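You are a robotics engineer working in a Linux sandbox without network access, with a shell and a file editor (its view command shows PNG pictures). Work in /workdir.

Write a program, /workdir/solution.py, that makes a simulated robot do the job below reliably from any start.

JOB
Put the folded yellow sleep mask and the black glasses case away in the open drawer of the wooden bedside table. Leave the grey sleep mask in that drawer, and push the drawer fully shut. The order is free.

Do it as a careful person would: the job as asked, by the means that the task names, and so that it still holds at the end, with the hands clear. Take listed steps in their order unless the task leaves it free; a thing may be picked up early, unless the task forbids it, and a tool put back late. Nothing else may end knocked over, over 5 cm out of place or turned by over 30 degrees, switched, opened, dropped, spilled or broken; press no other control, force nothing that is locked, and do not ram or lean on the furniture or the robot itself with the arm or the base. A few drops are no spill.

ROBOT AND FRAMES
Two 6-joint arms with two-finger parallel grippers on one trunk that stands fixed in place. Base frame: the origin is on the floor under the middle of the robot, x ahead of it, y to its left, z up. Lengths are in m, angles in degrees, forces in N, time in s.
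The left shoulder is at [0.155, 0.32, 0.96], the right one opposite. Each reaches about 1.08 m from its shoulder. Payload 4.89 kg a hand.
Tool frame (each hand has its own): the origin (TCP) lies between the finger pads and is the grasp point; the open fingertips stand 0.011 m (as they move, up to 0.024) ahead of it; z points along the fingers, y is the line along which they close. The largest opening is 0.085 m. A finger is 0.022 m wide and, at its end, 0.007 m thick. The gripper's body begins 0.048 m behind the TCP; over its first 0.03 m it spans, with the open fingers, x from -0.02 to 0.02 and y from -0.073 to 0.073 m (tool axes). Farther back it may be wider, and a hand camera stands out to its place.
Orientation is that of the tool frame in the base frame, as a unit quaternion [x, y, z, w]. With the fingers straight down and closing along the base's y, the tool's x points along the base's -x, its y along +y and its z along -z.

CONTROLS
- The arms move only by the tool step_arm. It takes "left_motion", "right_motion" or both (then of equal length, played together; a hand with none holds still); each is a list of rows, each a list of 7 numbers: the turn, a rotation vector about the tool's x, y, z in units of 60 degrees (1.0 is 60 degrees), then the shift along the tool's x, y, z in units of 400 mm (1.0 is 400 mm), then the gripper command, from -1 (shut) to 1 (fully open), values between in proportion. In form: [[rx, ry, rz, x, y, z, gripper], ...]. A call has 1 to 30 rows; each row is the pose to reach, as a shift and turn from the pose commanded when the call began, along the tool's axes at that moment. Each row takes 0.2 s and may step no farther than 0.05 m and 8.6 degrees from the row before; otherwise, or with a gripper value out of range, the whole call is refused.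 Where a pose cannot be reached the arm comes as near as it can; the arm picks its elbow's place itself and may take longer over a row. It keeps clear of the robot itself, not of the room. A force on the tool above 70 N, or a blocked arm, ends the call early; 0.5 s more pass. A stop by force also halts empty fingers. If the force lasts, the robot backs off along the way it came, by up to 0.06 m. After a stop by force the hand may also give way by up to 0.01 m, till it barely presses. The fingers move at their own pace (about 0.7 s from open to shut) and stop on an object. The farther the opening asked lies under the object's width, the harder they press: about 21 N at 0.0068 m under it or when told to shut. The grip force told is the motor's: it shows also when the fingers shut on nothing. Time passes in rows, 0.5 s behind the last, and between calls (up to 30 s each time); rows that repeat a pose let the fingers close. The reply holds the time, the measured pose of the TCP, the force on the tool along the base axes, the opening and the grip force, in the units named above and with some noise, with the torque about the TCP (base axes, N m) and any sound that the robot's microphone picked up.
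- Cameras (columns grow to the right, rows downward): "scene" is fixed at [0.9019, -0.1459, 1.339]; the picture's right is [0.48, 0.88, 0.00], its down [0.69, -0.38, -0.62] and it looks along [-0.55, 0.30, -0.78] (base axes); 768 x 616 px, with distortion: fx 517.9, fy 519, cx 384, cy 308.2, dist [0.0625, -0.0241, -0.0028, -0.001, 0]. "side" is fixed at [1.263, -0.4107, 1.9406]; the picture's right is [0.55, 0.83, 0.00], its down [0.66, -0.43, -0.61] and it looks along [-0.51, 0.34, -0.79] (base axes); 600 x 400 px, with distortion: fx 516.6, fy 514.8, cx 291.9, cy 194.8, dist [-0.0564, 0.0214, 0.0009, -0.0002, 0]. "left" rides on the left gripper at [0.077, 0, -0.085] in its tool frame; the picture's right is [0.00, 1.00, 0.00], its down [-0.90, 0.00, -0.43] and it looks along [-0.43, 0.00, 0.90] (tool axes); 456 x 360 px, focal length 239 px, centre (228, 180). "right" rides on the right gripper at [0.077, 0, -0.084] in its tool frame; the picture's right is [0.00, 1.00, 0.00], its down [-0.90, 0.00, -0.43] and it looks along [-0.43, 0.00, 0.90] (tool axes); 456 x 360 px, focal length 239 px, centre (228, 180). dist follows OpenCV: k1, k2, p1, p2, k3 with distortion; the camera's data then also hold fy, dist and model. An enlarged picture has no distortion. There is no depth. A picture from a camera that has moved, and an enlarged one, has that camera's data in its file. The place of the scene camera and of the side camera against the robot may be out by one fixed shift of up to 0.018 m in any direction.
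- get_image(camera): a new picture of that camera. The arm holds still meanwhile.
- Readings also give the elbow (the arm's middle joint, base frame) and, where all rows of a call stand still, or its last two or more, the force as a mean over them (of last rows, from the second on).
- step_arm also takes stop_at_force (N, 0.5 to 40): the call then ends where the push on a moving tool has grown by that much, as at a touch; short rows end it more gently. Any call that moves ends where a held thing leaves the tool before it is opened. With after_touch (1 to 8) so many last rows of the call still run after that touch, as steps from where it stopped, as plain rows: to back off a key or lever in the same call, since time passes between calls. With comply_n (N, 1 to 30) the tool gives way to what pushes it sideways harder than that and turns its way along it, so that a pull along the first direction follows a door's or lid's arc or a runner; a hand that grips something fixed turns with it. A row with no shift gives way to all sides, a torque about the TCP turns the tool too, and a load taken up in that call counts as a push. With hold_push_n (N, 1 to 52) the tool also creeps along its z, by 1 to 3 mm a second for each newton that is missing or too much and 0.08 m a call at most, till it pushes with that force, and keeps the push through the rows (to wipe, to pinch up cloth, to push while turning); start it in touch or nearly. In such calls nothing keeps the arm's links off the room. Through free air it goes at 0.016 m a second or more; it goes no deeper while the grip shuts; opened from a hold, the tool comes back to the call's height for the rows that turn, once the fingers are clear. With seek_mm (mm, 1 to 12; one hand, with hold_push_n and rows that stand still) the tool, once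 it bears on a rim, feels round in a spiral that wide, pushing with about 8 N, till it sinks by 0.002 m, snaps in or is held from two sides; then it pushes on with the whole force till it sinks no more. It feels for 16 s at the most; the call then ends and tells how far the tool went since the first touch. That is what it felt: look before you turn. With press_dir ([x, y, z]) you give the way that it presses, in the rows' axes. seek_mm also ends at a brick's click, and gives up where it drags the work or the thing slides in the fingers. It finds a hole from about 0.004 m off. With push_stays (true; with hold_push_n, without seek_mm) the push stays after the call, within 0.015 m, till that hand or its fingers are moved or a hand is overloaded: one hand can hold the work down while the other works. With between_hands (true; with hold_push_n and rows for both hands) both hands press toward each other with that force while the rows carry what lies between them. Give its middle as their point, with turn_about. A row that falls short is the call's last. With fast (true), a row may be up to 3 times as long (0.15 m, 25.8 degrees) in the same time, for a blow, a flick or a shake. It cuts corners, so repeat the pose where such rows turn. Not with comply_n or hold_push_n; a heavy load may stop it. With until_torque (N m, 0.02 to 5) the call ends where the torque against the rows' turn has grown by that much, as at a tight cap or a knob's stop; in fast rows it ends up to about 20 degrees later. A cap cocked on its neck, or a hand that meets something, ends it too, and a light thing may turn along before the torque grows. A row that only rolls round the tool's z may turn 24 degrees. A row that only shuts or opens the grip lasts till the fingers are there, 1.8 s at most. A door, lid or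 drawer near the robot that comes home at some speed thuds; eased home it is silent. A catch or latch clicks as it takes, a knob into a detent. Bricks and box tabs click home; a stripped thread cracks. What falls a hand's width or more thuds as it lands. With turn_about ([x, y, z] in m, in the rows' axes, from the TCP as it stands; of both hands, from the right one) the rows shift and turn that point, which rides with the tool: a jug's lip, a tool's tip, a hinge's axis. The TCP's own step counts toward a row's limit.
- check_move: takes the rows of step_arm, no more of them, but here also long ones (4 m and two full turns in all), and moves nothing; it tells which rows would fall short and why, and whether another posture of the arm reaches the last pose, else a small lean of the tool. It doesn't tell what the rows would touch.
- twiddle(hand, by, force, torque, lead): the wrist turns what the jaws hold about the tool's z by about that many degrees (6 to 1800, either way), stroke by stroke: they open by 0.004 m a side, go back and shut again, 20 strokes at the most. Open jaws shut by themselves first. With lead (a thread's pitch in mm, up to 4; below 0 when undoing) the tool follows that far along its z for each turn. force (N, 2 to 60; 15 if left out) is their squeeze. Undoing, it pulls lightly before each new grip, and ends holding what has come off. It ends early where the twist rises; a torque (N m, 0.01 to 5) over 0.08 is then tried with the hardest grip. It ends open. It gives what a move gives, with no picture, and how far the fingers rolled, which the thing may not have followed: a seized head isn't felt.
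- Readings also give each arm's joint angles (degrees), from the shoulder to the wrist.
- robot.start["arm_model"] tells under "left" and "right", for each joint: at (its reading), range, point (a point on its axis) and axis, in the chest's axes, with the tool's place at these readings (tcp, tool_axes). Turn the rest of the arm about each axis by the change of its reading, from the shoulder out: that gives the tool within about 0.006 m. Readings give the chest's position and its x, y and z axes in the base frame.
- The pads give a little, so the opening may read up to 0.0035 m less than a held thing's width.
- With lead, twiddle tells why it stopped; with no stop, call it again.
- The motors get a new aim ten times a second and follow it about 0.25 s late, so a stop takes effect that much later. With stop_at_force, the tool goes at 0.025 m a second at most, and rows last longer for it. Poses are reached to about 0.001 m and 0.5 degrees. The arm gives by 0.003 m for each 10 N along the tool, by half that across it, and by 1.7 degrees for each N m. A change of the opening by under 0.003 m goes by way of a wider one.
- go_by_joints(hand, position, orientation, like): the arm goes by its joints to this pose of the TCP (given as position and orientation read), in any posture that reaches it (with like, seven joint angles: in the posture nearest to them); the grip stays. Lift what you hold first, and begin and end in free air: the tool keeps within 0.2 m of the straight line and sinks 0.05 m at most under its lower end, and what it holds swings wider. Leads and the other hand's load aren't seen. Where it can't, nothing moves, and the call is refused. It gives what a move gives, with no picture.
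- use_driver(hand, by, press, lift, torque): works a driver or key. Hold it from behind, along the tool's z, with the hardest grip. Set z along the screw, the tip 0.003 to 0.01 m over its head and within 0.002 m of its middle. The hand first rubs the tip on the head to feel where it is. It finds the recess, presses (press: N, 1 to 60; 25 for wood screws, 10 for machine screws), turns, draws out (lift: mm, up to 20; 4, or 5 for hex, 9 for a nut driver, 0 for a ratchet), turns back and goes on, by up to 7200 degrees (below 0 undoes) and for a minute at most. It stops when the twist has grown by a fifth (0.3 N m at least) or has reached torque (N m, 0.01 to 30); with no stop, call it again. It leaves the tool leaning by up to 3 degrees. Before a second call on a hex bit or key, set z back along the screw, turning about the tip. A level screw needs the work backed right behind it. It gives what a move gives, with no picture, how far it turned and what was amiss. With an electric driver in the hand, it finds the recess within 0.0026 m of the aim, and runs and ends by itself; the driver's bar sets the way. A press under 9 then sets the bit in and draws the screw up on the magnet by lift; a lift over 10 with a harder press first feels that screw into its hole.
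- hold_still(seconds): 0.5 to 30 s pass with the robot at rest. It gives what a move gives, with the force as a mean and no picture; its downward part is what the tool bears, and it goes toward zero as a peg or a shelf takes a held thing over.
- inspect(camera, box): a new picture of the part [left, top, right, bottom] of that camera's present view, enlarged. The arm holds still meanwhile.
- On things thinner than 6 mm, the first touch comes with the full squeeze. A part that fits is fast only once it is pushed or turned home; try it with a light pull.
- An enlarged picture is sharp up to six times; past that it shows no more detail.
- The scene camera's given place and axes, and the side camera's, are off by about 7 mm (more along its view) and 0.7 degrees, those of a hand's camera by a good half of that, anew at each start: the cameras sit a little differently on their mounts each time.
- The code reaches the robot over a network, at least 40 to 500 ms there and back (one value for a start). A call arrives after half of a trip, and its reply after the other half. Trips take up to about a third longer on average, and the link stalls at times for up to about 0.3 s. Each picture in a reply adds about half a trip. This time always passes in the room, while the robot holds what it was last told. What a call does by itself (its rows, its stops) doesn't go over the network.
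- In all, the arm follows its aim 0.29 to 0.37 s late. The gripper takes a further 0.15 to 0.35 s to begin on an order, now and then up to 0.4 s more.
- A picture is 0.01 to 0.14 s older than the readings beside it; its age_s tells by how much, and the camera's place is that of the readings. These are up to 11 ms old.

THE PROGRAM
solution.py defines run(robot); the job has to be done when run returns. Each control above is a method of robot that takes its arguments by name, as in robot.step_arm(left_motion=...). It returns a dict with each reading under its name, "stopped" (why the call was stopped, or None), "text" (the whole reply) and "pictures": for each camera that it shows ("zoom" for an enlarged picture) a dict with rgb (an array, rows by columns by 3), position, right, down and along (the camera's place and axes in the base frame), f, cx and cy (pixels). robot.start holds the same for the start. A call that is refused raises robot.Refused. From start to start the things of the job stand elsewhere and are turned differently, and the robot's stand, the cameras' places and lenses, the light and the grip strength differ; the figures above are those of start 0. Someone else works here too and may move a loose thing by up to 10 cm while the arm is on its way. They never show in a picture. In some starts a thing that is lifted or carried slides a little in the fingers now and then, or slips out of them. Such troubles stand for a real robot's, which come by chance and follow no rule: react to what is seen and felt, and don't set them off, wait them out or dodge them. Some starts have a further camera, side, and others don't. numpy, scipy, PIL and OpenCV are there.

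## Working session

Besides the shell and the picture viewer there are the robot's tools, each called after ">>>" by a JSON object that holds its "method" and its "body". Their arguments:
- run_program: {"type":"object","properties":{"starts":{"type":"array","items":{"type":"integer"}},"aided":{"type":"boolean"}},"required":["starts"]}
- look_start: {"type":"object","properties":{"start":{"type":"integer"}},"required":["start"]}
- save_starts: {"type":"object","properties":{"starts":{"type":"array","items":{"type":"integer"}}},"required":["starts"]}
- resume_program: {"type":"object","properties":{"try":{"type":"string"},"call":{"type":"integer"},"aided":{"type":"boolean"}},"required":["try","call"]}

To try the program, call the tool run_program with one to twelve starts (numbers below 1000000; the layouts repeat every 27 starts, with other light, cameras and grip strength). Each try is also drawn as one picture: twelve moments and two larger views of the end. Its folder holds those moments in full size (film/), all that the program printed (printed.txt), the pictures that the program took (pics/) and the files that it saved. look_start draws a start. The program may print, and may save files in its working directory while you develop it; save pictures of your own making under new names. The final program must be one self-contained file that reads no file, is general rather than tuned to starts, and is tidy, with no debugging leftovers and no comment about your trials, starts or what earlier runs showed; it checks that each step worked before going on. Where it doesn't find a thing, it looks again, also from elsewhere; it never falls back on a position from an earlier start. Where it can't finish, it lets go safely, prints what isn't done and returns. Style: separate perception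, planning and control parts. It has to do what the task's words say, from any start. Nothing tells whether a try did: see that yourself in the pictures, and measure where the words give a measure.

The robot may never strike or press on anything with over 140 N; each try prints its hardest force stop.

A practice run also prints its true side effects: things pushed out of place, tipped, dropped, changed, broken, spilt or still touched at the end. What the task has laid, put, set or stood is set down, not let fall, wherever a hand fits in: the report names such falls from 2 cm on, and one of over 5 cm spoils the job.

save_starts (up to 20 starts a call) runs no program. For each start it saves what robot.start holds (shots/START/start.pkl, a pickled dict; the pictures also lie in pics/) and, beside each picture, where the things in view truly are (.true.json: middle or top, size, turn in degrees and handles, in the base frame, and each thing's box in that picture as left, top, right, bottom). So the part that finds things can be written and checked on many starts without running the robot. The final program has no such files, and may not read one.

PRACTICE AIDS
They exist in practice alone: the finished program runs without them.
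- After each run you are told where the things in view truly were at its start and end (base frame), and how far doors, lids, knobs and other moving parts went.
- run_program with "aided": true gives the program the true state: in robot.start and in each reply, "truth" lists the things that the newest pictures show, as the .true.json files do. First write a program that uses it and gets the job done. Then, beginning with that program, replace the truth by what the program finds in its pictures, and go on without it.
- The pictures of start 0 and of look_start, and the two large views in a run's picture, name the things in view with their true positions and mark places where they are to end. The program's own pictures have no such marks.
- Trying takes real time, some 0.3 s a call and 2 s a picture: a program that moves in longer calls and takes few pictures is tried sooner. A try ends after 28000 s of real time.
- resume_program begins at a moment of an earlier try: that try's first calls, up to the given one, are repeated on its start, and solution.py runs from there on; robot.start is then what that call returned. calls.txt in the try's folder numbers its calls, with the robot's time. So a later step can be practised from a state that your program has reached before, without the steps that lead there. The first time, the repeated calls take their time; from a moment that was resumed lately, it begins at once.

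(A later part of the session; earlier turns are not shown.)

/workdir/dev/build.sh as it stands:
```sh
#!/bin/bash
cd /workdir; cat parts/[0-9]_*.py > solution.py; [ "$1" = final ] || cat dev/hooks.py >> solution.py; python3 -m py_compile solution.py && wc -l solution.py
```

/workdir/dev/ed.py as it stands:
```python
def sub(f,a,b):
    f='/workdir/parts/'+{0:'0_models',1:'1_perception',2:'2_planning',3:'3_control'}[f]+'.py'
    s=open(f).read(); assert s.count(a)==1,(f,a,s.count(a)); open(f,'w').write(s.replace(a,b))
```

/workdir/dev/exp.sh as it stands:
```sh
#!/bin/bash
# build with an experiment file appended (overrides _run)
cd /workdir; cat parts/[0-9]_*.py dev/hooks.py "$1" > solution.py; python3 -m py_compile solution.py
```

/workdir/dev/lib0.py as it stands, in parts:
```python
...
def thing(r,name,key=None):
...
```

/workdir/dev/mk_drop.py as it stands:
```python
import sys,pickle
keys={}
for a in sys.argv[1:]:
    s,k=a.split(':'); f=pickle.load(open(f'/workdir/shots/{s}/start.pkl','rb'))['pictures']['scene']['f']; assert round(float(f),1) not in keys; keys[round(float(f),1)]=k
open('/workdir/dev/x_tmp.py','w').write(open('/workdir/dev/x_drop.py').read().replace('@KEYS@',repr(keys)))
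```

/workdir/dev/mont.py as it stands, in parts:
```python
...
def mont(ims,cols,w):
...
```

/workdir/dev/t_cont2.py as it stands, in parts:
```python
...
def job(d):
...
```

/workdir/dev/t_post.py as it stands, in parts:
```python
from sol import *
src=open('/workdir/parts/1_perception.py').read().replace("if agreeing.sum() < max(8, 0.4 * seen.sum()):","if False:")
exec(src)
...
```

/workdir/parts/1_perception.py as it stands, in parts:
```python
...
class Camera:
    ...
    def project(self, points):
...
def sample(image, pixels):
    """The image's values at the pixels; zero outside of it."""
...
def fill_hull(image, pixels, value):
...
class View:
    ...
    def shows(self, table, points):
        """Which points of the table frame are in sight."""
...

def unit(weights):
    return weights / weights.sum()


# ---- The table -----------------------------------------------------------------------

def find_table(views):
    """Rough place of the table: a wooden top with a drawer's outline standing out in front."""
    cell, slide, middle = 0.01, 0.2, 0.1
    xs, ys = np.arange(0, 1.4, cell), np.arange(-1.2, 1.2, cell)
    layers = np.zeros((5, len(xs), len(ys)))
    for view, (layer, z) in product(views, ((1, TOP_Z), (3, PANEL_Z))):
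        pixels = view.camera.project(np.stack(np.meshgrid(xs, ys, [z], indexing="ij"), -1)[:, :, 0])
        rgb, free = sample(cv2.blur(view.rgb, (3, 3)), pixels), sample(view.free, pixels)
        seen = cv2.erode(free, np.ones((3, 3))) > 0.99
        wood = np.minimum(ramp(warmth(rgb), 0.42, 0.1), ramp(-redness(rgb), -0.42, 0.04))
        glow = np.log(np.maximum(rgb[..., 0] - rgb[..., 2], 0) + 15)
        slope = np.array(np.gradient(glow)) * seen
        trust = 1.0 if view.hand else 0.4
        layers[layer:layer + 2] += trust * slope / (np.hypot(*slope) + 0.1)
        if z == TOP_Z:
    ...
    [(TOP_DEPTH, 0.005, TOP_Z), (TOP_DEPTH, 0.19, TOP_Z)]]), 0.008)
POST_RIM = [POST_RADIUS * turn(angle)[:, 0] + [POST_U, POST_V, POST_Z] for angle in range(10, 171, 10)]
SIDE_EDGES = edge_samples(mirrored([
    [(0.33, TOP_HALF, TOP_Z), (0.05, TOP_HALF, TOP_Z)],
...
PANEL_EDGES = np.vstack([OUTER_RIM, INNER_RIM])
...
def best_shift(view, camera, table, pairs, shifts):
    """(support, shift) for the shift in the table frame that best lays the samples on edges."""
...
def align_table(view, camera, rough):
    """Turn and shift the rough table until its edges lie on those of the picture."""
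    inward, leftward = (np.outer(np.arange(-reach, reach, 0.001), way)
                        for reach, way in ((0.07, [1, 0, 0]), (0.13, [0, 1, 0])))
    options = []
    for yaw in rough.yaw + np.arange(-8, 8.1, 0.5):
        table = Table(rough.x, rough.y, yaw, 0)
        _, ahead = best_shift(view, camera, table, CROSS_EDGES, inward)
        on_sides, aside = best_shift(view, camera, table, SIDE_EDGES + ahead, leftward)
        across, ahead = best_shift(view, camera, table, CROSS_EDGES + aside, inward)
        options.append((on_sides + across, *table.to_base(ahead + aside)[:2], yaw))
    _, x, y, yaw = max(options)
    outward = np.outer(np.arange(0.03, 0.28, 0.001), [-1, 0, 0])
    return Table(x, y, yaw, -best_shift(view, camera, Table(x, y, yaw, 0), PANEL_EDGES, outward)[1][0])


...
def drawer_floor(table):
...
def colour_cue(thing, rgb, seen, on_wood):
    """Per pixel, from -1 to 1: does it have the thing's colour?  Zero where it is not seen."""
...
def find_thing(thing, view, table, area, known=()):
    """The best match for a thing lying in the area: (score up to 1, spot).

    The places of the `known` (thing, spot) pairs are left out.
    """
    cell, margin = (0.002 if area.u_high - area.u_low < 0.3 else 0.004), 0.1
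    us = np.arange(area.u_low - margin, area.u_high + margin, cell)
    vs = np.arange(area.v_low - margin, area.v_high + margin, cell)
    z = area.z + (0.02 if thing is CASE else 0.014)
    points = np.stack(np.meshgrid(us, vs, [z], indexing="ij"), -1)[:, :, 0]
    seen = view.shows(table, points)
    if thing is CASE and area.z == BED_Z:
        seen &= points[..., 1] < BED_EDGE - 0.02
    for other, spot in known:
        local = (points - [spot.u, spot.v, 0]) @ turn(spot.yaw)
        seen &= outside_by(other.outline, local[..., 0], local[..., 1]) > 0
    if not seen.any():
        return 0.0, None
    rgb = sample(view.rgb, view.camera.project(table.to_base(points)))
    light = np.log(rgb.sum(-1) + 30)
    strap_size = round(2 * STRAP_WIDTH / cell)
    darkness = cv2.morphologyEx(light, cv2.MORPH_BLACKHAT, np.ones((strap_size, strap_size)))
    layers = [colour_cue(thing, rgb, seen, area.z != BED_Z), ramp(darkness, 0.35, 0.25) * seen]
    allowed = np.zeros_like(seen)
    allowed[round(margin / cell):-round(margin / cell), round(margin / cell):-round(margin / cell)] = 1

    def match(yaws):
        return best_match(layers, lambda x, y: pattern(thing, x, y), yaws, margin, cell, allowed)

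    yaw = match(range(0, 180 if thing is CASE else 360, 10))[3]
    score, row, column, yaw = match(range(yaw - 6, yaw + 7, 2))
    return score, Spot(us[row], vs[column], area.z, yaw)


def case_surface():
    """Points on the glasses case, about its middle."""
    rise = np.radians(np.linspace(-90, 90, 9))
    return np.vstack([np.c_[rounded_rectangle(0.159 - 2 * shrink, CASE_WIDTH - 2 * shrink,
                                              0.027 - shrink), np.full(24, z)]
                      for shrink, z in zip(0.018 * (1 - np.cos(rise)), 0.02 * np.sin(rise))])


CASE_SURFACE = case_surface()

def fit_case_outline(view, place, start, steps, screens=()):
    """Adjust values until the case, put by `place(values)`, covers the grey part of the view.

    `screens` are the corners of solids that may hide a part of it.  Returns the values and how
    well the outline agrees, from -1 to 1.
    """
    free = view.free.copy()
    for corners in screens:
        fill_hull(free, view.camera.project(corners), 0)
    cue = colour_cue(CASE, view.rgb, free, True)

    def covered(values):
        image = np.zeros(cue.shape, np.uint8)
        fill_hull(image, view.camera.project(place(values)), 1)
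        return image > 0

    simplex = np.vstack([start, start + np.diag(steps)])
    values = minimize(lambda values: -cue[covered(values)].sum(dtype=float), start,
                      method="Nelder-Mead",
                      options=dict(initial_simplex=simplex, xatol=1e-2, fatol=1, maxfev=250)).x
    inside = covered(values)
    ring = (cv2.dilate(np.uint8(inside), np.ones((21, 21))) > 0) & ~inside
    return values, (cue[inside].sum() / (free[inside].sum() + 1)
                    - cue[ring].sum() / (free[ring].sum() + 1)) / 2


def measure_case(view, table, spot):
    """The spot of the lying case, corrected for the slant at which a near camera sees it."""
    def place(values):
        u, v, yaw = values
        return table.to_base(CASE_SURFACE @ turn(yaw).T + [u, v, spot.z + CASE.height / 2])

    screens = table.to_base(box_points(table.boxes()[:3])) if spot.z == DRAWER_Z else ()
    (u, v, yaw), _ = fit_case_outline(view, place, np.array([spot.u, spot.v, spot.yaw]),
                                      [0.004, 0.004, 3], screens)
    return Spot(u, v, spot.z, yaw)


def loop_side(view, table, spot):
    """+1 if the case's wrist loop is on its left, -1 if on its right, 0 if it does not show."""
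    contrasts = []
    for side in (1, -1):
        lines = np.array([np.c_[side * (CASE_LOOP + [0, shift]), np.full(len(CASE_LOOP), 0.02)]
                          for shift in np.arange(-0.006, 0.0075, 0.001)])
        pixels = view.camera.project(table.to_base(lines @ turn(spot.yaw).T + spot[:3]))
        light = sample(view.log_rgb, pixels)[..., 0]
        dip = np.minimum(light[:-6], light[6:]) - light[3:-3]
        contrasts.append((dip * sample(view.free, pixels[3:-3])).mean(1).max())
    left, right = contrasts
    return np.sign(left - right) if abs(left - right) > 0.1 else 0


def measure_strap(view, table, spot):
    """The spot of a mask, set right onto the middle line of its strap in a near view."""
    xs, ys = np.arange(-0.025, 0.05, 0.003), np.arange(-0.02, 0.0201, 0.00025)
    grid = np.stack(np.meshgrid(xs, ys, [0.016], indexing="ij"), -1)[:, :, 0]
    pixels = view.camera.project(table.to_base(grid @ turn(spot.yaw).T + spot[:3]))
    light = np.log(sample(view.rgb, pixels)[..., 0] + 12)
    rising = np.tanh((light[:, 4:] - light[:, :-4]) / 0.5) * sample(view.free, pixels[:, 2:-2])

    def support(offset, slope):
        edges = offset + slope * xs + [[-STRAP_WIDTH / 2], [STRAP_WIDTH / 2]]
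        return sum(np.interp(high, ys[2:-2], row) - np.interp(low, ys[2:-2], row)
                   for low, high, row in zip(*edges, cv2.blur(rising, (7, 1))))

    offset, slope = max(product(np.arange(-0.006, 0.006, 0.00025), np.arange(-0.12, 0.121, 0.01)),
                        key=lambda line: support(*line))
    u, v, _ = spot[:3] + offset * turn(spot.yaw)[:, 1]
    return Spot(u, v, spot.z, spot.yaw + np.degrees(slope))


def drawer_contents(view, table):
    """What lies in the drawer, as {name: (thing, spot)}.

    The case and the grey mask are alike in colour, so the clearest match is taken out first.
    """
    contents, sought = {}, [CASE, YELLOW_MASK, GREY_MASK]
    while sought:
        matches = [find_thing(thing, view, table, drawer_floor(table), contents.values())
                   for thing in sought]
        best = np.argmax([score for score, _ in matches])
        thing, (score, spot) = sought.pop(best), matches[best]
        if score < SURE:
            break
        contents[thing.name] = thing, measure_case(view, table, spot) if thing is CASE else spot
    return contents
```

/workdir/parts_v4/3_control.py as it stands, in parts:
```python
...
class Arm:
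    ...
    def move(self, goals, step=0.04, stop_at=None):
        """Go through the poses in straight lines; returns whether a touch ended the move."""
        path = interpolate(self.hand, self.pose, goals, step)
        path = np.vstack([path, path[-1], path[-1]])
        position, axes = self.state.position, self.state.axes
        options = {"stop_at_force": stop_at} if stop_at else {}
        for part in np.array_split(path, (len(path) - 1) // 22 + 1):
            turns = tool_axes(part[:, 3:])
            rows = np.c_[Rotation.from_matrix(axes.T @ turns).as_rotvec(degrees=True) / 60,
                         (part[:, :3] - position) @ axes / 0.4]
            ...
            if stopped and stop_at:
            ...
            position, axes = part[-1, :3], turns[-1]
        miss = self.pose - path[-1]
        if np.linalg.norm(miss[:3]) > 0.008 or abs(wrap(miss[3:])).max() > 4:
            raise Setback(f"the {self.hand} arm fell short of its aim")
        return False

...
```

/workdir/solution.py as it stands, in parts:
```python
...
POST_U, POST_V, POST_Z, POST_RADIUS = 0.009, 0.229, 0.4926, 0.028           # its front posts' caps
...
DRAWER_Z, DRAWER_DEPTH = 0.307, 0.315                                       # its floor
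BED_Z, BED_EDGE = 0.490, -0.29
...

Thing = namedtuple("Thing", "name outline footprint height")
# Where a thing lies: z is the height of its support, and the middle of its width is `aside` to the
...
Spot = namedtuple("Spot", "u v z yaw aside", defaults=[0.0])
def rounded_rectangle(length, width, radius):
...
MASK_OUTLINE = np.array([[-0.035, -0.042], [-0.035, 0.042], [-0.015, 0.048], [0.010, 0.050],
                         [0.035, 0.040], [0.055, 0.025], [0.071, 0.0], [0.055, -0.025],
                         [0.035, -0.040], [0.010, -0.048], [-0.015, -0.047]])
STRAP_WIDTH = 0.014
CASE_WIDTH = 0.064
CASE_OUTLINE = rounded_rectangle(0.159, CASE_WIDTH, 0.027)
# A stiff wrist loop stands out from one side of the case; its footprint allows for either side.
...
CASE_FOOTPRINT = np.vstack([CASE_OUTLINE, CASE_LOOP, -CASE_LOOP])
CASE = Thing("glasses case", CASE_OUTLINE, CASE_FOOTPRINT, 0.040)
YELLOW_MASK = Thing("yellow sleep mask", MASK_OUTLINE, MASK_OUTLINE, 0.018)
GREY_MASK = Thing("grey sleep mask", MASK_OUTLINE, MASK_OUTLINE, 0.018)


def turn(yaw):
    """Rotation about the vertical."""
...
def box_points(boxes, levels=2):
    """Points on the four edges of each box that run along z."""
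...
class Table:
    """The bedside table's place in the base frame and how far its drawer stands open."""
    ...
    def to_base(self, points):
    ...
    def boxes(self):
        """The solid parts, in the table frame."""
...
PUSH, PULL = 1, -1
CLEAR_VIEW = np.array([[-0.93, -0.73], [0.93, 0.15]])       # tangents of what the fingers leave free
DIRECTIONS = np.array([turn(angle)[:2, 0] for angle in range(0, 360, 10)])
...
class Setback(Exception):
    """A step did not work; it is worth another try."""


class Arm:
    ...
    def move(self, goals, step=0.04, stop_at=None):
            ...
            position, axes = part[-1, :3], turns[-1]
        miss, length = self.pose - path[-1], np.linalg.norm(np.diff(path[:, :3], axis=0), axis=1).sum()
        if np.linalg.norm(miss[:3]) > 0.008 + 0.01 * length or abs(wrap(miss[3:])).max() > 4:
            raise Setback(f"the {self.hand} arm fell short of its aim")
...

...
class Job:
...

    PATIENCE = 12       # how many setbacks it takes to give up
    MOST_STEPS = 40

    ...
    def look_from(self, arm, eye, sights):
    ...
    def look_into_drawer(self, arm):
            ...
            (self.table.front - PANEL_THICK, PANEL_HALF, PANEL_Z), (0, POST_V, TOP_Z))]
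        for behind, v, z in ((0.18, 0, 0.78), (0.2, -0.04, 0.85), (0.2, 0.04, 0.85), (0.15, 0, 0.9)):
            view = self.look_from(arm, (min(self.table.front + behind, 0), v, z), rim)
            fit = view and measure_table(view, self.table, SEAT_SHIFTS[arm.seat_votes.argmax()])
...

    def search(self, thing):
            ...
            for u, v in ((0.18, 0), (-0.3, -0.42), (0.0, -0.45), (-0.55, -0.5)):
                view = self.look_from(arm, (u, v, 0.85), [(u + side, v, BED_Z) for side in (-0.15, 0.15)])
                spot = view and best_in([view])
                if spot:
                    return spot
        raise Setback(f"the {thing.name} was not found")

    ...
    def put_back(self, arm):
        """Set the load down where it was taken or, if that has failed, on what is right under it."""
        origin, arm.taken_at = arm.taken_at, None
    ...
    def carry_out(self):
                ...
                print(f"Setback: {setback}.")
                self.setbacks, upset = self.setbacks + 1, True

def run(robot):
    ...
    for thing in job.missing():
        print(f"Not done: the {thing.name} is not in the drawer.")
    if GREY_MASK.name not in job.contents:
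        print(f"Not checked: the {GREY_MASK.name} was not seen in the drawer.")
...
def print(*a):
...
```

```bash
cd /workdir/dev; python3 - <<'E'
from ed import sub
# models
sub(0,'Thing = namedtuple("Thing", "name outline footprint height")','Thing = namedtuple("Thing", "name outline footprint")')
sub(0,'CASE_WIDTH = 0.064\nCASE_OUTLINE = rounded_rectangle(0.159, CASE_WIDTH, 0.027)','CASE_LENGTH, CASE_WIDTH, CASE_HEIGHT, CASE_CORNER = 0.159, 0.064, 0.040, 0.027\nCASE_OUTLINE = rounded_rectangle(CASE_LENGTH, CASE_WIDTH, CASE_CORNER)')
sub(0,'''CASE = Thing("glasses case", CASE_OUTLINE, CASE_FOOTPRINT, 0.040)
YELLOW_MASK = Thing("yellow sleep mask", MASK_OUTLINE, MASK_OUTLINE, 0.018)
GREY_MASK = Thing("grey sleep mask", MASK_OUTLINE, MASK_OUTLINE, 0.018)
''','''HEAP_OUTLINE = rounded_rectangle(0.12, 0.12, 0.06)
CASE = Thing("glasses case", CASE_OUTLINE, CASE_FOOTPRINT)
YELLOW_MASK = Thing("yellow sleep mask", MASK_OUTLINE, MASK_OUTLINE)
GREY_MASK = Thing("grey sleep mask", MASK_OUTLINE, MASK_OUTLINE)
CRUMPLED_MASK = Thing(YELLOW_MASK.name, HEAP_OUTLINE, HEAP_OUTLINE)
''')
# perception
sub(1,'''def unit(weights):
    return weights / weights.sum()
''','''def unit(weights):
    return weights / weights.sum()


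def level_grid(xs, ys, z):
    """Points on a level plane: (len(xs), len(ys), 3)."""
    return np.stack(np.meshgrid(xs, ys, [z], indexing="ij"), -1)[:, :, 0]
''')
sub(1,'''view.camera.project(np.stack(np.meshgrid(xs, ys, [z], indexing="ij"), -1)[:, :, 0])''','view.camera.project(level_grid(xs, ys, z))')
sub(1,'''    z = area.z + (0.02 if thing is CASE else 0.014)
    points = np.stack(np.meshgrid(us, vs, [z], indexing="ij"), -1)[:, :, 0]
''','''    points = level_grid(us, vs, area.z + (CASE_HEIGHT / 2 if thing is CASE else 0.014))
''')
sub(1,'''    grid = np.stack(np.meshgrid(xs, ys, [0.016], indexing="ij"), -1)[:, :, 0]
    pixels = view.camera.project(table.to_base(grid @ turn(spot.yaw).T + spot[:3]))
''','''    points = level_grid(xs, ys, 0.016) @ turn(spot.yaw).T + spot[:3]
    pixels = view.camera.project(table.to_base(points))
''')
sub(1,'''    allowed = np.zeros_like(seen)
    allowed[round(margin / cell):-round(margin / cell), round(margin / cell):-round(margin / cell)] = 1
''','''    allowed, border = np.zeros_like(seen), round(margin / cell)
    allowed[border:-border, border:-border] = True
''')
sub(1,'''POST_RIM = [POST_RADIUS * turn(angle)[:, 0] + [POST_U, POST_V, POST_Z] for angle in range(10, 171, 10)]''',
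'''POST_RIM = [POST_RADIUS * turn(angle)[:, 0] + [POST_U, POST_V, POST_Z]
            for angle in range(10, 171, 10)]''')
sub(1,'''    return Table(x, y, yaw, -best_shift(view, camera, Table(x, y, yaw, 0), PANEL_EDGES, outward)[1][0])
''','''    _, drawn_out = best_shift(view, camera, Table(x, y, yaw, 0), PANEL_EDGES, outward)
    return Table(x, y, yaw, -drawn_out[0])
''')
sub(1,'''    return np.vstack([np.c_[rounded_rectangle(0.159 - 2 * shrink, CASE_WIDTH - 2 * shrink,
                                              0.027 - shrink), np.full(24, z)]
                      for shrink, z in zip(0.018 * (1 - np.cos(rise)), 0.02 * np.sin(rise))])
''','''    rings = [rounded_rectangle(CASE_LENGTH - 2 * inset, CASE_WIDTH - 2 * inset, CASE_CORNER - inset)
             for inset in 0.018 * (1 - np.cos(rise))]
    return np.vstack([np.c_[ring, np.full(len(ring), z)]
                      for ring, z in zip(rings, CASE_HEIGHT / 2 * np.sin(rise))])
''')
s=open('/workdir/parts/1_perception.py').read()
a=s.index('def fit_case_outline'); b=s.index('def loop_side')
s=s[:a]+'''def measure_case(view, table, spot):
    """The spot of the lying case, corrected for the slant at which a near camera sees it."""
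    free = view.free.copy()
    if spot.z == DRAWER_Z:      # the table's top and the drawer's front may hide a part of it
        for corners in table.to_base(box_points(table.boxes()[:3])):
            fill_hull(free, view.camera.project(corners), 0)
    cue = colour_cue(CASE, view.rgb, free, True)

    def misfit(values):
        u, v, yaw = values
        surface = CASE_SURFACE @ turn(yaw).T + [u, v, spot.z + CASE_HEIGHT / 2]
        covered = np.zeros(cue.shape, np.uint8)
        fill_hull(covered, view.camera.project(table.to_base(surface)), 1)
        return -cue[covered > 0].sum(dtype=float)

    start = np.array([spot.u, spot.v, spot.yaw])
    simplex = np.vstack([start, start + np.diag([0.004, 0.004, 3])])
    u, v, yaw = minimize(misfit, start, method="Nelder-Mead",
                         options=dict(initial_simplex=simplex, xatol=1e-2, fatol=1, maxfev=250)).x
    return Spot(u, v, spot.z, yaw)


'''+s[b:]
open('/workdir/parts/1_perception.py','w').write(s)
sub(1,'''def drawer_contents(view, table):''','''def find_crumpled_mask(view, table):
    """The spot of a solid patch of yellow in the drawer, of any shape; None if there is none."""
    cell, area = 0.002, drawer_floor(table)
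    points = level_grid(np.arange(area.u_low, area.u_high, cell),
                        np.arange(area.v_low, area.v_high, cell), area.z + 0.014)
    rgb = sample(view.rgb, view.camera.project(table.to_base(points)))
    yellow = colour_cue(YELLOW_MASK, rgb, view.shows(table, points), True) > 0.95
    solid = cv2.morphologyEx(np.uint8(yellow), cv2.MORPH_OPEN, np.ones((4, 4))) > 0
    if solid.sum() * cell ** 2 < 0.001:
        return None
    return Spot(*points[solid].mean(0)[:2], area.z, 0)


def drawer_contents(view, table):''')
sub(1,'''if thing is CASE else spot
    return contents''','''if thing is CASE else spot
    heap = YELLOW_MASK in sought_names and find_crumpled_mask(view, table)
    if heap:
        contents[YELLOW_MASK.name] = CRUMPLED_MASK, heap
    return contents'''.replace('YELLOW_MASK in sought_names','YELLOW_MASK.name not in contents'))
# planning
sub(2,'''CLEAR_VIEW = np.array([[-0.93, -0.73], [0.93, 0.15]])       # tangents of what the fingers leave free''','''CLEAR_VIEW = np.array([[-0.93, -0.73], [0.93, 0.15]])   # tangents of what the fingers leave free''')
# control
sub(3,'''    """A step did not work; it is worth another try."""
''','''    """A step did not work.  The greater its weight, the less another try promises."""

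    def __init__(self, message, weight=1):
        super().__init__(message)
        self.weight = weight
''')
sub(3,'''raise Setback(f"the {thing.name} was not found")''','''raise Setback(f"the {thing.name} was not found", weight=5)''')
sub(3,"self.setbacks + 1, True","self.setbacks + setback.weight, True")
sub(3,"PATIENCE = 12       # how many setbacks it takes to give up","PATIENCE = 14       # the weight of setbacks that it takes to give up")
sub(3,'''        miss, length = self.pose - path[-1], np.linalg.norm(np.diff(path[:, :3], axis=0), axis=1).sum()
''','''        miss = self.pose - path[-1]
        length = np.linalg.norm(np.diff(path[:, :3], axis=0), axis=1).sum()
''')
sub(3,'''        for behind, v, z in ((0.18, 0, 0.78), (0.2, -0.04, 0.85), (0.2, 0.04, 0.85), (0.15, 0, 0.9)):
''','''        eyes = (0.18, 0, 0.78), (0.2, -0.04, 0.85), (0.2, 0.04, 0.85), (0.15, 0, 0.9)
        for behind, v, z in eyes:
''')
sub(3,'''                view = self.look_from(arm, (u, v, 0.85), [(u + side, v, BED_Z) for side in (-0.15, 0.15)])
''','''                sights = (u - 0.15, v, BED_Z), (u + 0.15, v, BED_Z)
                view = self.look_from(arm, (u, v, 0.85), sights)
''')
sub(3,'''"""Set the load down where it was taken or, if that has failed, on what is right under it."""''','''"""Set the load down where it was taken or, if that has failed, on what is under it."""''')
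sub(3,'''        print(f"Not done: the {thing.name} is not in the drawer.")
''','''        print(f"Not done: the {thing.name} is not seen in the drawer.")
    if any(thing is CRUMPLED_MASK for thing, _ in job.contents.values()):
        print(f"Not done: the {YELLOW_MASK.name} is in the drawer but does not lie flat.")
''')
E
cd ..; dev/build.sh final; awk 'length>100{print FILENAME":"FNR": "length}' solution.py; python3 -m pyflakes solution.py 2>&1 | head; python3 - <<'E'
import ast,re,collections
s=open('/workdir/solution.py').read(); t=ast.parse(s)
names=collections.Counter(re.findall(r'[A-Za-z_][A-Za-z_0-9]*',s))
defs=set()
for n in ast.walk(t):
    if isinstance(n,(ast.FunctionDef,ast.ClassDef)): defs.add(n.name); 
    if isinstance(n,ast.Name) and isinstance(n.ctx,ast.Store): defs.add(n.id)
    if isinstance(n,ast.Attribute) and isinstance(n.ctx,ast.Store): defs.add(n.attr)
print([d for d in defs if names[d]<2])
for f in ast.walk(t):
    if isinstance(f,ast.FunctionDef):
        used={n.id for n in ast.walk(f) if isinstance(n,ast.Name) and isinstance(n.ctx,ast.Load)}
        st={n.id for n in ast.walk(f) if isinstance(n,ast.Name) and isinstance(n.ctx,ast.Store)}|{a.arg for a in f.args.args}
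        u=st-used-{'_','self'}
        if u: print(f.name,u)
E
```

```text
1447 solution.py
python3.13: No module named pyflakes
[]
```

```bash
cd /workdir; python3 dev/mk_drop.py 8:E 21:D && dev/exp.sh dev/x_tmp.py
```

```text
(no output)
```

>>> {"method": "run_program", "body": {"starts": [8,21], "aided": true}}

```text
start 8: the program ran to its end; ended at 275 s after 86 calls; force stops 0; side effects: the machine was left at fault (strap fault mask yellow); picture: runs/043_start8/film.png
truly, at the start (base frame, m): yellow sleep mask middle [0.506, -0.24, 0.498]; bedside drawer top [0.476, 0.258, 0.307], turned -45.0 degrees; glasses case middle [0.559, 0.472, 0.493], turned 71.0 degrees; bedside drawer middle [0.458, 0.24, 0.338], slid to 0.198 (shut 0.0, open 0.27)
truly, at the end (base frame, m): yellow sleep mask middle [0.571, 0.35, 0.326]; glasses case middle [0.633, 0.295, 0.327], turned -172.0 degrees; bedside drawer middle [0.598, 0.38, 0.338], slid to -0.0 (shut 0.0, open 0.27); grey sleep mask middle [0.498, 0.387, 0.314]
truly, parts that move: bedside drawer slides from 0 (shut) to 270 (open) mm: 198 at the start, -0 to 261.4 on the way, -0 at the end
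scenario E
71 Setback: the yellow sleep mask slipped out of the fingers.
84 Not done: the yellow sleep mask is in the drawer but does not lie flat.
sounds []
84 cpu 84 s

start 21: the program ran to its end; ended at 343 s after 101 calls; force stops 0; side effects: none; picture: runs/043_start21/film.png
truly, at the start (base frame, m): yellow sleep mask middle [0.438, -0.877, 0.498]; bedside drawer top [0.769, -0.504, 0.307], turned -90.0 degrees; glasses case middle [0.949, -0.482, 0.493], turned 49.0 degrees; bedside drawer middle [0.744, -0.504, 0.338], slid to 0.198 (shut 0.0, open 0.27)
truly, at the end (base frame, m): yellow sleep mask middle [0.974, -0.508, 0.315]; glasses case middle [0.903, -0.581, 0.327], turned -55.0 degrees; bedside drawer middle [0.942, -0.504, 0.338], slid to 0.0 (shut 0.0, open 0.27); grey sleep mask middle [0.876, -0.429, 0.315]
truly, parts that move: bedside drawer slides from 0 (shut) to 270 (open) mm: 198 at the start, -0 to 261.7 on the way, 0 at the end
scenario D
55 Setback: the yellow sleep mask slipped out of the fingers.
sounds []
99 cpu 103 s
```

```bash
cd /workdir; cp -r parts parts_v6; dev/build.sh final; grep -n "truth\|pickle\|open(" solution.py; md5sum solution.py; python3 -c "print([(s,s%27) for s in range(1000,1027)])"
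```

```text
1447 solution.py
6d70d665c93b2f1df650551b620606ac  solution.py
[(1000, 1), (1001, 2), (1002, 3), (1003, 4), (1004, 5), (1005, 6), (1006, 7), (1007, 8), (1008, 9), (1009, 10), (1010, 11), (1011, 12), (1012, 13), (1013, 14), (1014, 15), (1015, 16), (1016, 17), (1017, 18), (1018, 19), (1019, 20), (1020, 21), (1021, 22), (1022, 23), (1023, 24), (1024, 25), (1025, 26), (1026, 0)]
```

>>> {"method": "run_program", "body": {"starts": [1000,1001,1002,1003,1004,1005,1006,1007,1008,1009,1010,1011]}}

```text
start 1000: the program ran to its end; ended at 318 s after 84 calls; force stops 0; side effects: none; picture: runs/044_start1000/film.png
truly, at the start (base frame, m): yellow sleep mask middle [0.506, -0.24, 0.498]; bedside drawer top [0.476, 0.258, 0.307], turned -45.0 degrees; glasses case middle [0.69, 0.259, 0.493], turned -161.0 degrees; bedside drawer middle [0.458, 0.24, 0.338], slid to 0.198 (shut 0.0, open 0.27)
truly, at the end (base frame, m): yellow sleep mask middle [0.634, 0.402, 0.315]; glasses case middle [0.63, 0.293, 0.327], turned 9.0 degrees; bedside drawer middle [0.598, 0.38, 0.338], slid to 0.0 (shut 0.0, open 0.27); grey sleep mask middle [0.499, 0.387, 0.315]
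truly, parts that move: bedside drawer slides from 0 (shut) to 270 (open) mm: 198 at the start, -0 to 262 on the way, 0 at the end

start 1001: the program ran to its end; ended at 296 s after 80 calls; force stops 0; side effects: none; picture: runs/044_start1001/film.png
truly, at the start (base frame, m): yellow sleep mask middle [0.541, -0.205, 0.498]; bedside drawer top [0.512, 0.294, 0.307], turned -45.0 degrees; glasses case middle [0.619, 0.473, 0.493], turned -137.0 degrees; bedside drawer middle [0.493, 0.276, 0.338], slid to 0.198 (shut 0.0, open 0.27); grey sleep mask middle [0.394, 0.282, 0.315]
truly, at the end (base frame, m): yellow sleep mask middle [0.668, 0.433, 0.315]; glasses case middle [0.667, 0.33, 0.327], turned 8.0 degrees; bedside drawer middle [0.633, 0.416, 0.338], slid to 0.0 (shut 0.0, open 0.27); grey sleep mask middle [0.534, 0.422, 0.315]
truly, parts that move: bedside drawer slides from 0 (shut) to 270 (open) mm: 198 at the start, -0 to 262.1 on the way, 0 at the end

start 1002: the program ran to its end; ended at 292 s after 83 calls; force stops 0; side effects: none; picture: runs/044_start1002/film.png
truly, at the start (base frame, m): yellow sleep mask middle [0.506, -0.169, 0.498]; bedside drawer top [0.476, 0.329, 0.307], turned -45.0 degrees; glasses case middle [0.691, 0.504, 0.493], turned 121.0 degrees; bedside drawer middle [0.458, 0.311, 0.338], slid to 0.198 (shut 0.0, open 0.27)
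truly, at the end (base frame, m): yellow sleep mask middle [0.622, 0.472, 0.315]; glasses case middle [0.623, 0.372, 0.327], turned -9.0 degrees; bedside drawer middle [0.598, 0.451, 0.338], slid to 0.0 (shut 0.0, open 0.27); grey sleep mask middle [0.499, 0.458, 0.315]
truly, parts that move: bedside drawer slides from 0 (shut) to 270 (open) mm: 198 at the start, -0 to 260.3 on the way, 0 at the end

start 1003: the program ran to its end; ended at 361 s after 91 calls; force stops 0; side effects: none; picture: runs/044_start1003/film.png
truly, at the start (base frame, m): yellow sleep mask middle [0.576, -0.311, 0.498]; bedside drawer top [0.547, 0.188, 0.307], turned -45.0 degrees; glasses case middle [0.661, 0.197, 0.493], turned -67.0 degrees; bedside drawer middle [0.529, 0.17, 0.338], slid to 0.198 (shut 0.0, open 0.27)
truly, at the end (base frame, m): yellow sleep mask middle [0.698, 0.331, 0.315]; glasses case middle [0.702, 0.223, 0.327], turned 9.0 degrees; bedside drawer middle [0.669, 0.31, 0.338], slid to 0.0 (shut 0.0, open 0.27); grey sleep mask middle [0.57, 0.316, 0.315]
truly, parts that move: bedside drawer slides from 0 (shut) to 270 (open) mm: 198 at the start, -0 to 260.9 on the way, 0 at the end

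start 1004: the program ran to its end; ended at 300 s after 82 calls; force stops 0; side effects: none; picture: runs/044_start1004/film.png
truly, at the start (base frame, m): yellow sleep mask middle [0.506, -0.169, 0.498]; bedside drawer top [0.476, 0.329, 0.307], turned -45.0 degrees; glasses case middle [0.613, 0.41, 0.493], turned -123.0 degrees; bedside drawer middle [0.458, 0.311, 0.338], slid to 0.198 (shut 0.0, open 0.27)
truly, at the end (base frame, m): yellow sleep mask middle [0.634, 0.472, 0.315]; glasses case middle [0.63, 0.365, 0.327], turned 8.0 degrees; bedside drawer middle [0.598, 0.451, 0.338], slid to -0.0 (shut 0.0, open 0.27); grey sleep mask middle [0.499, 0.458, 0.315]
truly, parts that move: bedside drawer slides from 0 (shut) to 270 (open) mm: 198 at the start, -0 to 261.5 on the way, -0 at the end

start 1005: the program ran to its end; ended at 295 s after 83 calls; force stops 0; side effects: none; picture: runs/044_start1005/film.png
truly, at the start (base frame, m): yellow sleep mask middle [0.338, -0.277, 0.498]; bedside drawer top [0.67, 0.096, 0.307], turned -90.0 degrees; glasses case middle [0.882, -0.01, 0.493], turned -123.0 degrees; bedside drawer middle [0.644, 0.096, 0.338], slid to 0.198 (shut 0.0, open 0.27); grey sleep mask middle [0.578, 0.171, 0.315]
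truly, at the end (base frame, m): yellow sleep mask middle [0.877, 0.083, 0.315]; glasses case middle [0.804, 0.014, 0.327], turned -37.0 degrees; bedside drawer middle [0.842, 0.096, 0.338], slid to 0.0 (shut 0.0, open 0.27); grey sleep mask middle [0.776, 0.171, 0.315]
truly, parts that move: bedside drawer slides from 0 (shut) to 270 (open) mm: 198 at the start, -0 to 260.6 on the way, 0 at the end

start 1006: the program ran to its end; ended at 297 s after 87 calls; force stops 0; side effects: none; picture: runs/044_start1006/film.png
truly, at the start (base frame, m): yellow sleep mask middle [0.506, -0.169, 0.498]; bedside drawer top [0.476, 0.329, 0.307], turned -45.0 degrees; glasses case middle [0.516, 0.611, 0.493], turned -12.0 degrees; bedside drawer middle [0.458, 0.311, 0.338], slid to 0.198 (shut 0.0, open 0.27)
truly, at the end (base frame, m): yellow sleep mask middle [0.639, 0.467, 0.315]; glasses case middle [0.633, 0.358, 0.327], turned -173.0 degrees; bedside drawer middle [0.598, 0.451, 0.338], slid to 0.0 (shut 0.0, open 0.27); grey sleep mask middle [0.499, 0.458, 0.315]
truly, parts that move: bedside drawer slides from 0 (shut) to 270 (open) mm: 198 at the start, -0 to 260.8 on the way, 0 at the end

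start 1007: the program ran to its end; ended at 312 s after 81 calls; force stops 0; side effects: none; picture: runs/044_start1007/film.png
truly, at the start (base frame, m): yellow sleep mask middle [0.506, -0.24, 0.498]; bedside drawer top [0.476, 0.258, 0.307], turned -45.0 degrees; glasses case middle [0.559, 0.472, 0.493], turned 71.0 degrees; bedside drawer middle [0.458, 0.24, 0.338], slid to 0.198 (shut 0.0, open 0.27)
truly, at the end (base frame, m): yellow sleep mask middle [0.639, 0.393, 0.315]; glasses case middle [0.633, 0.282, 0.327], turned -171.0 degrees; bedside drawer middle [0.598, 0.38, 0.338], slid to 0.0 (shut 0.0, open 0.27); grey sleep mask middle [0.499, 0.387, 0.315]
truly, parts that move: bedside drawer slides from 0 (shut) to 270 (open) mm: 198 at the start, -0 to 261.9 on the way, 0 at the end

start 1008: the program ran to its end; ended at 284 s after 81 calls; force stops 0; side effects: none; picture: runs/044_start1008/film.png
truly, at the start (base frame, m): yellow sleep mask middle [0.576, -0.24, 0.498]; bedside drawer top [0.547, 0.259, 0.307], turned -45.0 degrees; glasses case middle [0.831, 0.389, 0.493], turned -179.0 degrees; bedside drawer middle [0.529, 0.24, 0.338], slid to 0.198 (shut 0.0, open 0.27)
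truly, at the end (base frame, m): yellow sleep mask middle [0.7, 0.403, 0.315]; glasses case middle [0.702, 0.295, 0.327], turned 8.0 degrees; bedside drawer middle [0.669, 0.381, 0.338], slid to 0.0 (shut 0.0, open 0.27); grey sleep mask middle [0.569, 0.387, 0.315]
truly, parts that move: bedside drawer slides from 0 (shut) to 270 (open) mm: 198 at the start, -0 to 262.9 on the way, 0 at the end

start 1009: the program ran to its end; ended at 297 s after 84 calls; force stops 0; side effects: none; picture: runs/044_start1009/film.png
truly, at the start (base frame, m): yellow sleep mask middle [0.506, -0.169, 0.498]; bedside drawer top [0.476, 0.329, 0.307], turned -45.0 degrees; glasses case middle [0.474, 0.477, 0.493], turned -172.0 degrees; bedside drawer middle [0.458, 0.311, 0.338], slid to 0.198 (shut 0.0, open 0.27); grey sleep mask middle [0.359, 0.318, 0.315]
truly, at the end (base frame, m): yellow sleep mask middle [0.635, 0.469, 0.315]; glasses case middle [0.63, 0.365, 0.327], turned 8.0 degrees; bedside drawer middle [0.598, 0.451, 0.338], slid to 0.0 (shut 0.0, open 0.27); grey sleep mask middle [0.499, 0.458, 0.315]
truly, parts that move: bedside drawer slides from 0 (shut) to 270 (open) mm: 198 at the start, -0 to 261.4 on the way, 0 at the end

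start 1010: the program ran to its end; ended at 293 s after 83 calls; force stops 0; side effects: none; picture: runs/044_start1010/film.png
truly, at the start (base frame, m): yellow sleep mask middle [0.506, -0.169, 0.498]; bedside drawer top [0.476, 0.329, 0.307], turned -45.0 degrees; glasses case middle [0.519, 0.39, 0.493], turned 163.0 degrees; bedside drawer middle [0.458, 0.311, 0.338], slid to 0.198 (shut 0.0, open 0.27)
truly, at the end (base frame, m): yellow sleep mask middle [0.63, 0.472, 0.315]; glasses case middle [0.632, 0.368, 0.327], turned 11.0 degrees; bedside drawer middle [0.598, 0.451, 0.338], slid to 0.0 (shut 0.0, open 0.27); grey sleep mask middle [0.499, 0.458, 0.315]
truly, parts that move: bedside drawer slides from 0 (shut) to 270 (open) mm: 198 at the start, -0 to 262.5 on the way, 0 at the end

start 1011: the program ran to its end; ended at 280 s after 82 calls; force stops 0; side effects: none; picture: runs/044_start1011/film.png
truly, at the start (base frame, m): yellow sleep mask middle [0.435, -0.169, 0.498]; bedside drawer top [0.406, 0.329, 0.307], turned -45.0 degrees; glasses case middle [0.565, 0.503, 0.493], turned 166.0 degrees; bedside drawer middle [0.387, 0.311, 0.338], slid to 0.198 (shut 0.0, open 0.27)
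truly, at the end (base frame, m): yellow sleep mask middle [0.559, 0.474, 0.315]; glasses case middle [0.619, 0.393, 0.327], turned 13.0 degrees; bedside drawer middle [0.527, 0.451, 0.338], slid to 0.0 (shut 0.0, open 0.27); grey sleep mask middle [0.428, 0.458, 0.315]
truly, parts that move: bedside drawer slides from 0 (shut) to 270 (open) mm: 198 at the start, -0 to 262.2 on the way, 0 at the end
```

```bash
cd /workdir; cat runs/044_*/printed.txt | head; cat > dev/last.py <<'E'
import glob,sys,cv2,os
sys.path.insert(0,'/workdir/dev')
from mont import mont
items=[]
for d in sorted(x for p in sys.argv[1:] for x in glob.glob('/workdir/runs/'+p)):
    f=sorted(glob.glob(d+'/pics/*.png'))[-1]; items.append((os.path.basename(d)+' '+os.path.basename(f),cv2.imread(f)))
cv2.imwrite('/workdir/dev/m1.png',mont(items,4,456))
E
python3 dev/last.py '044_*'
```

```text
(no output)
```

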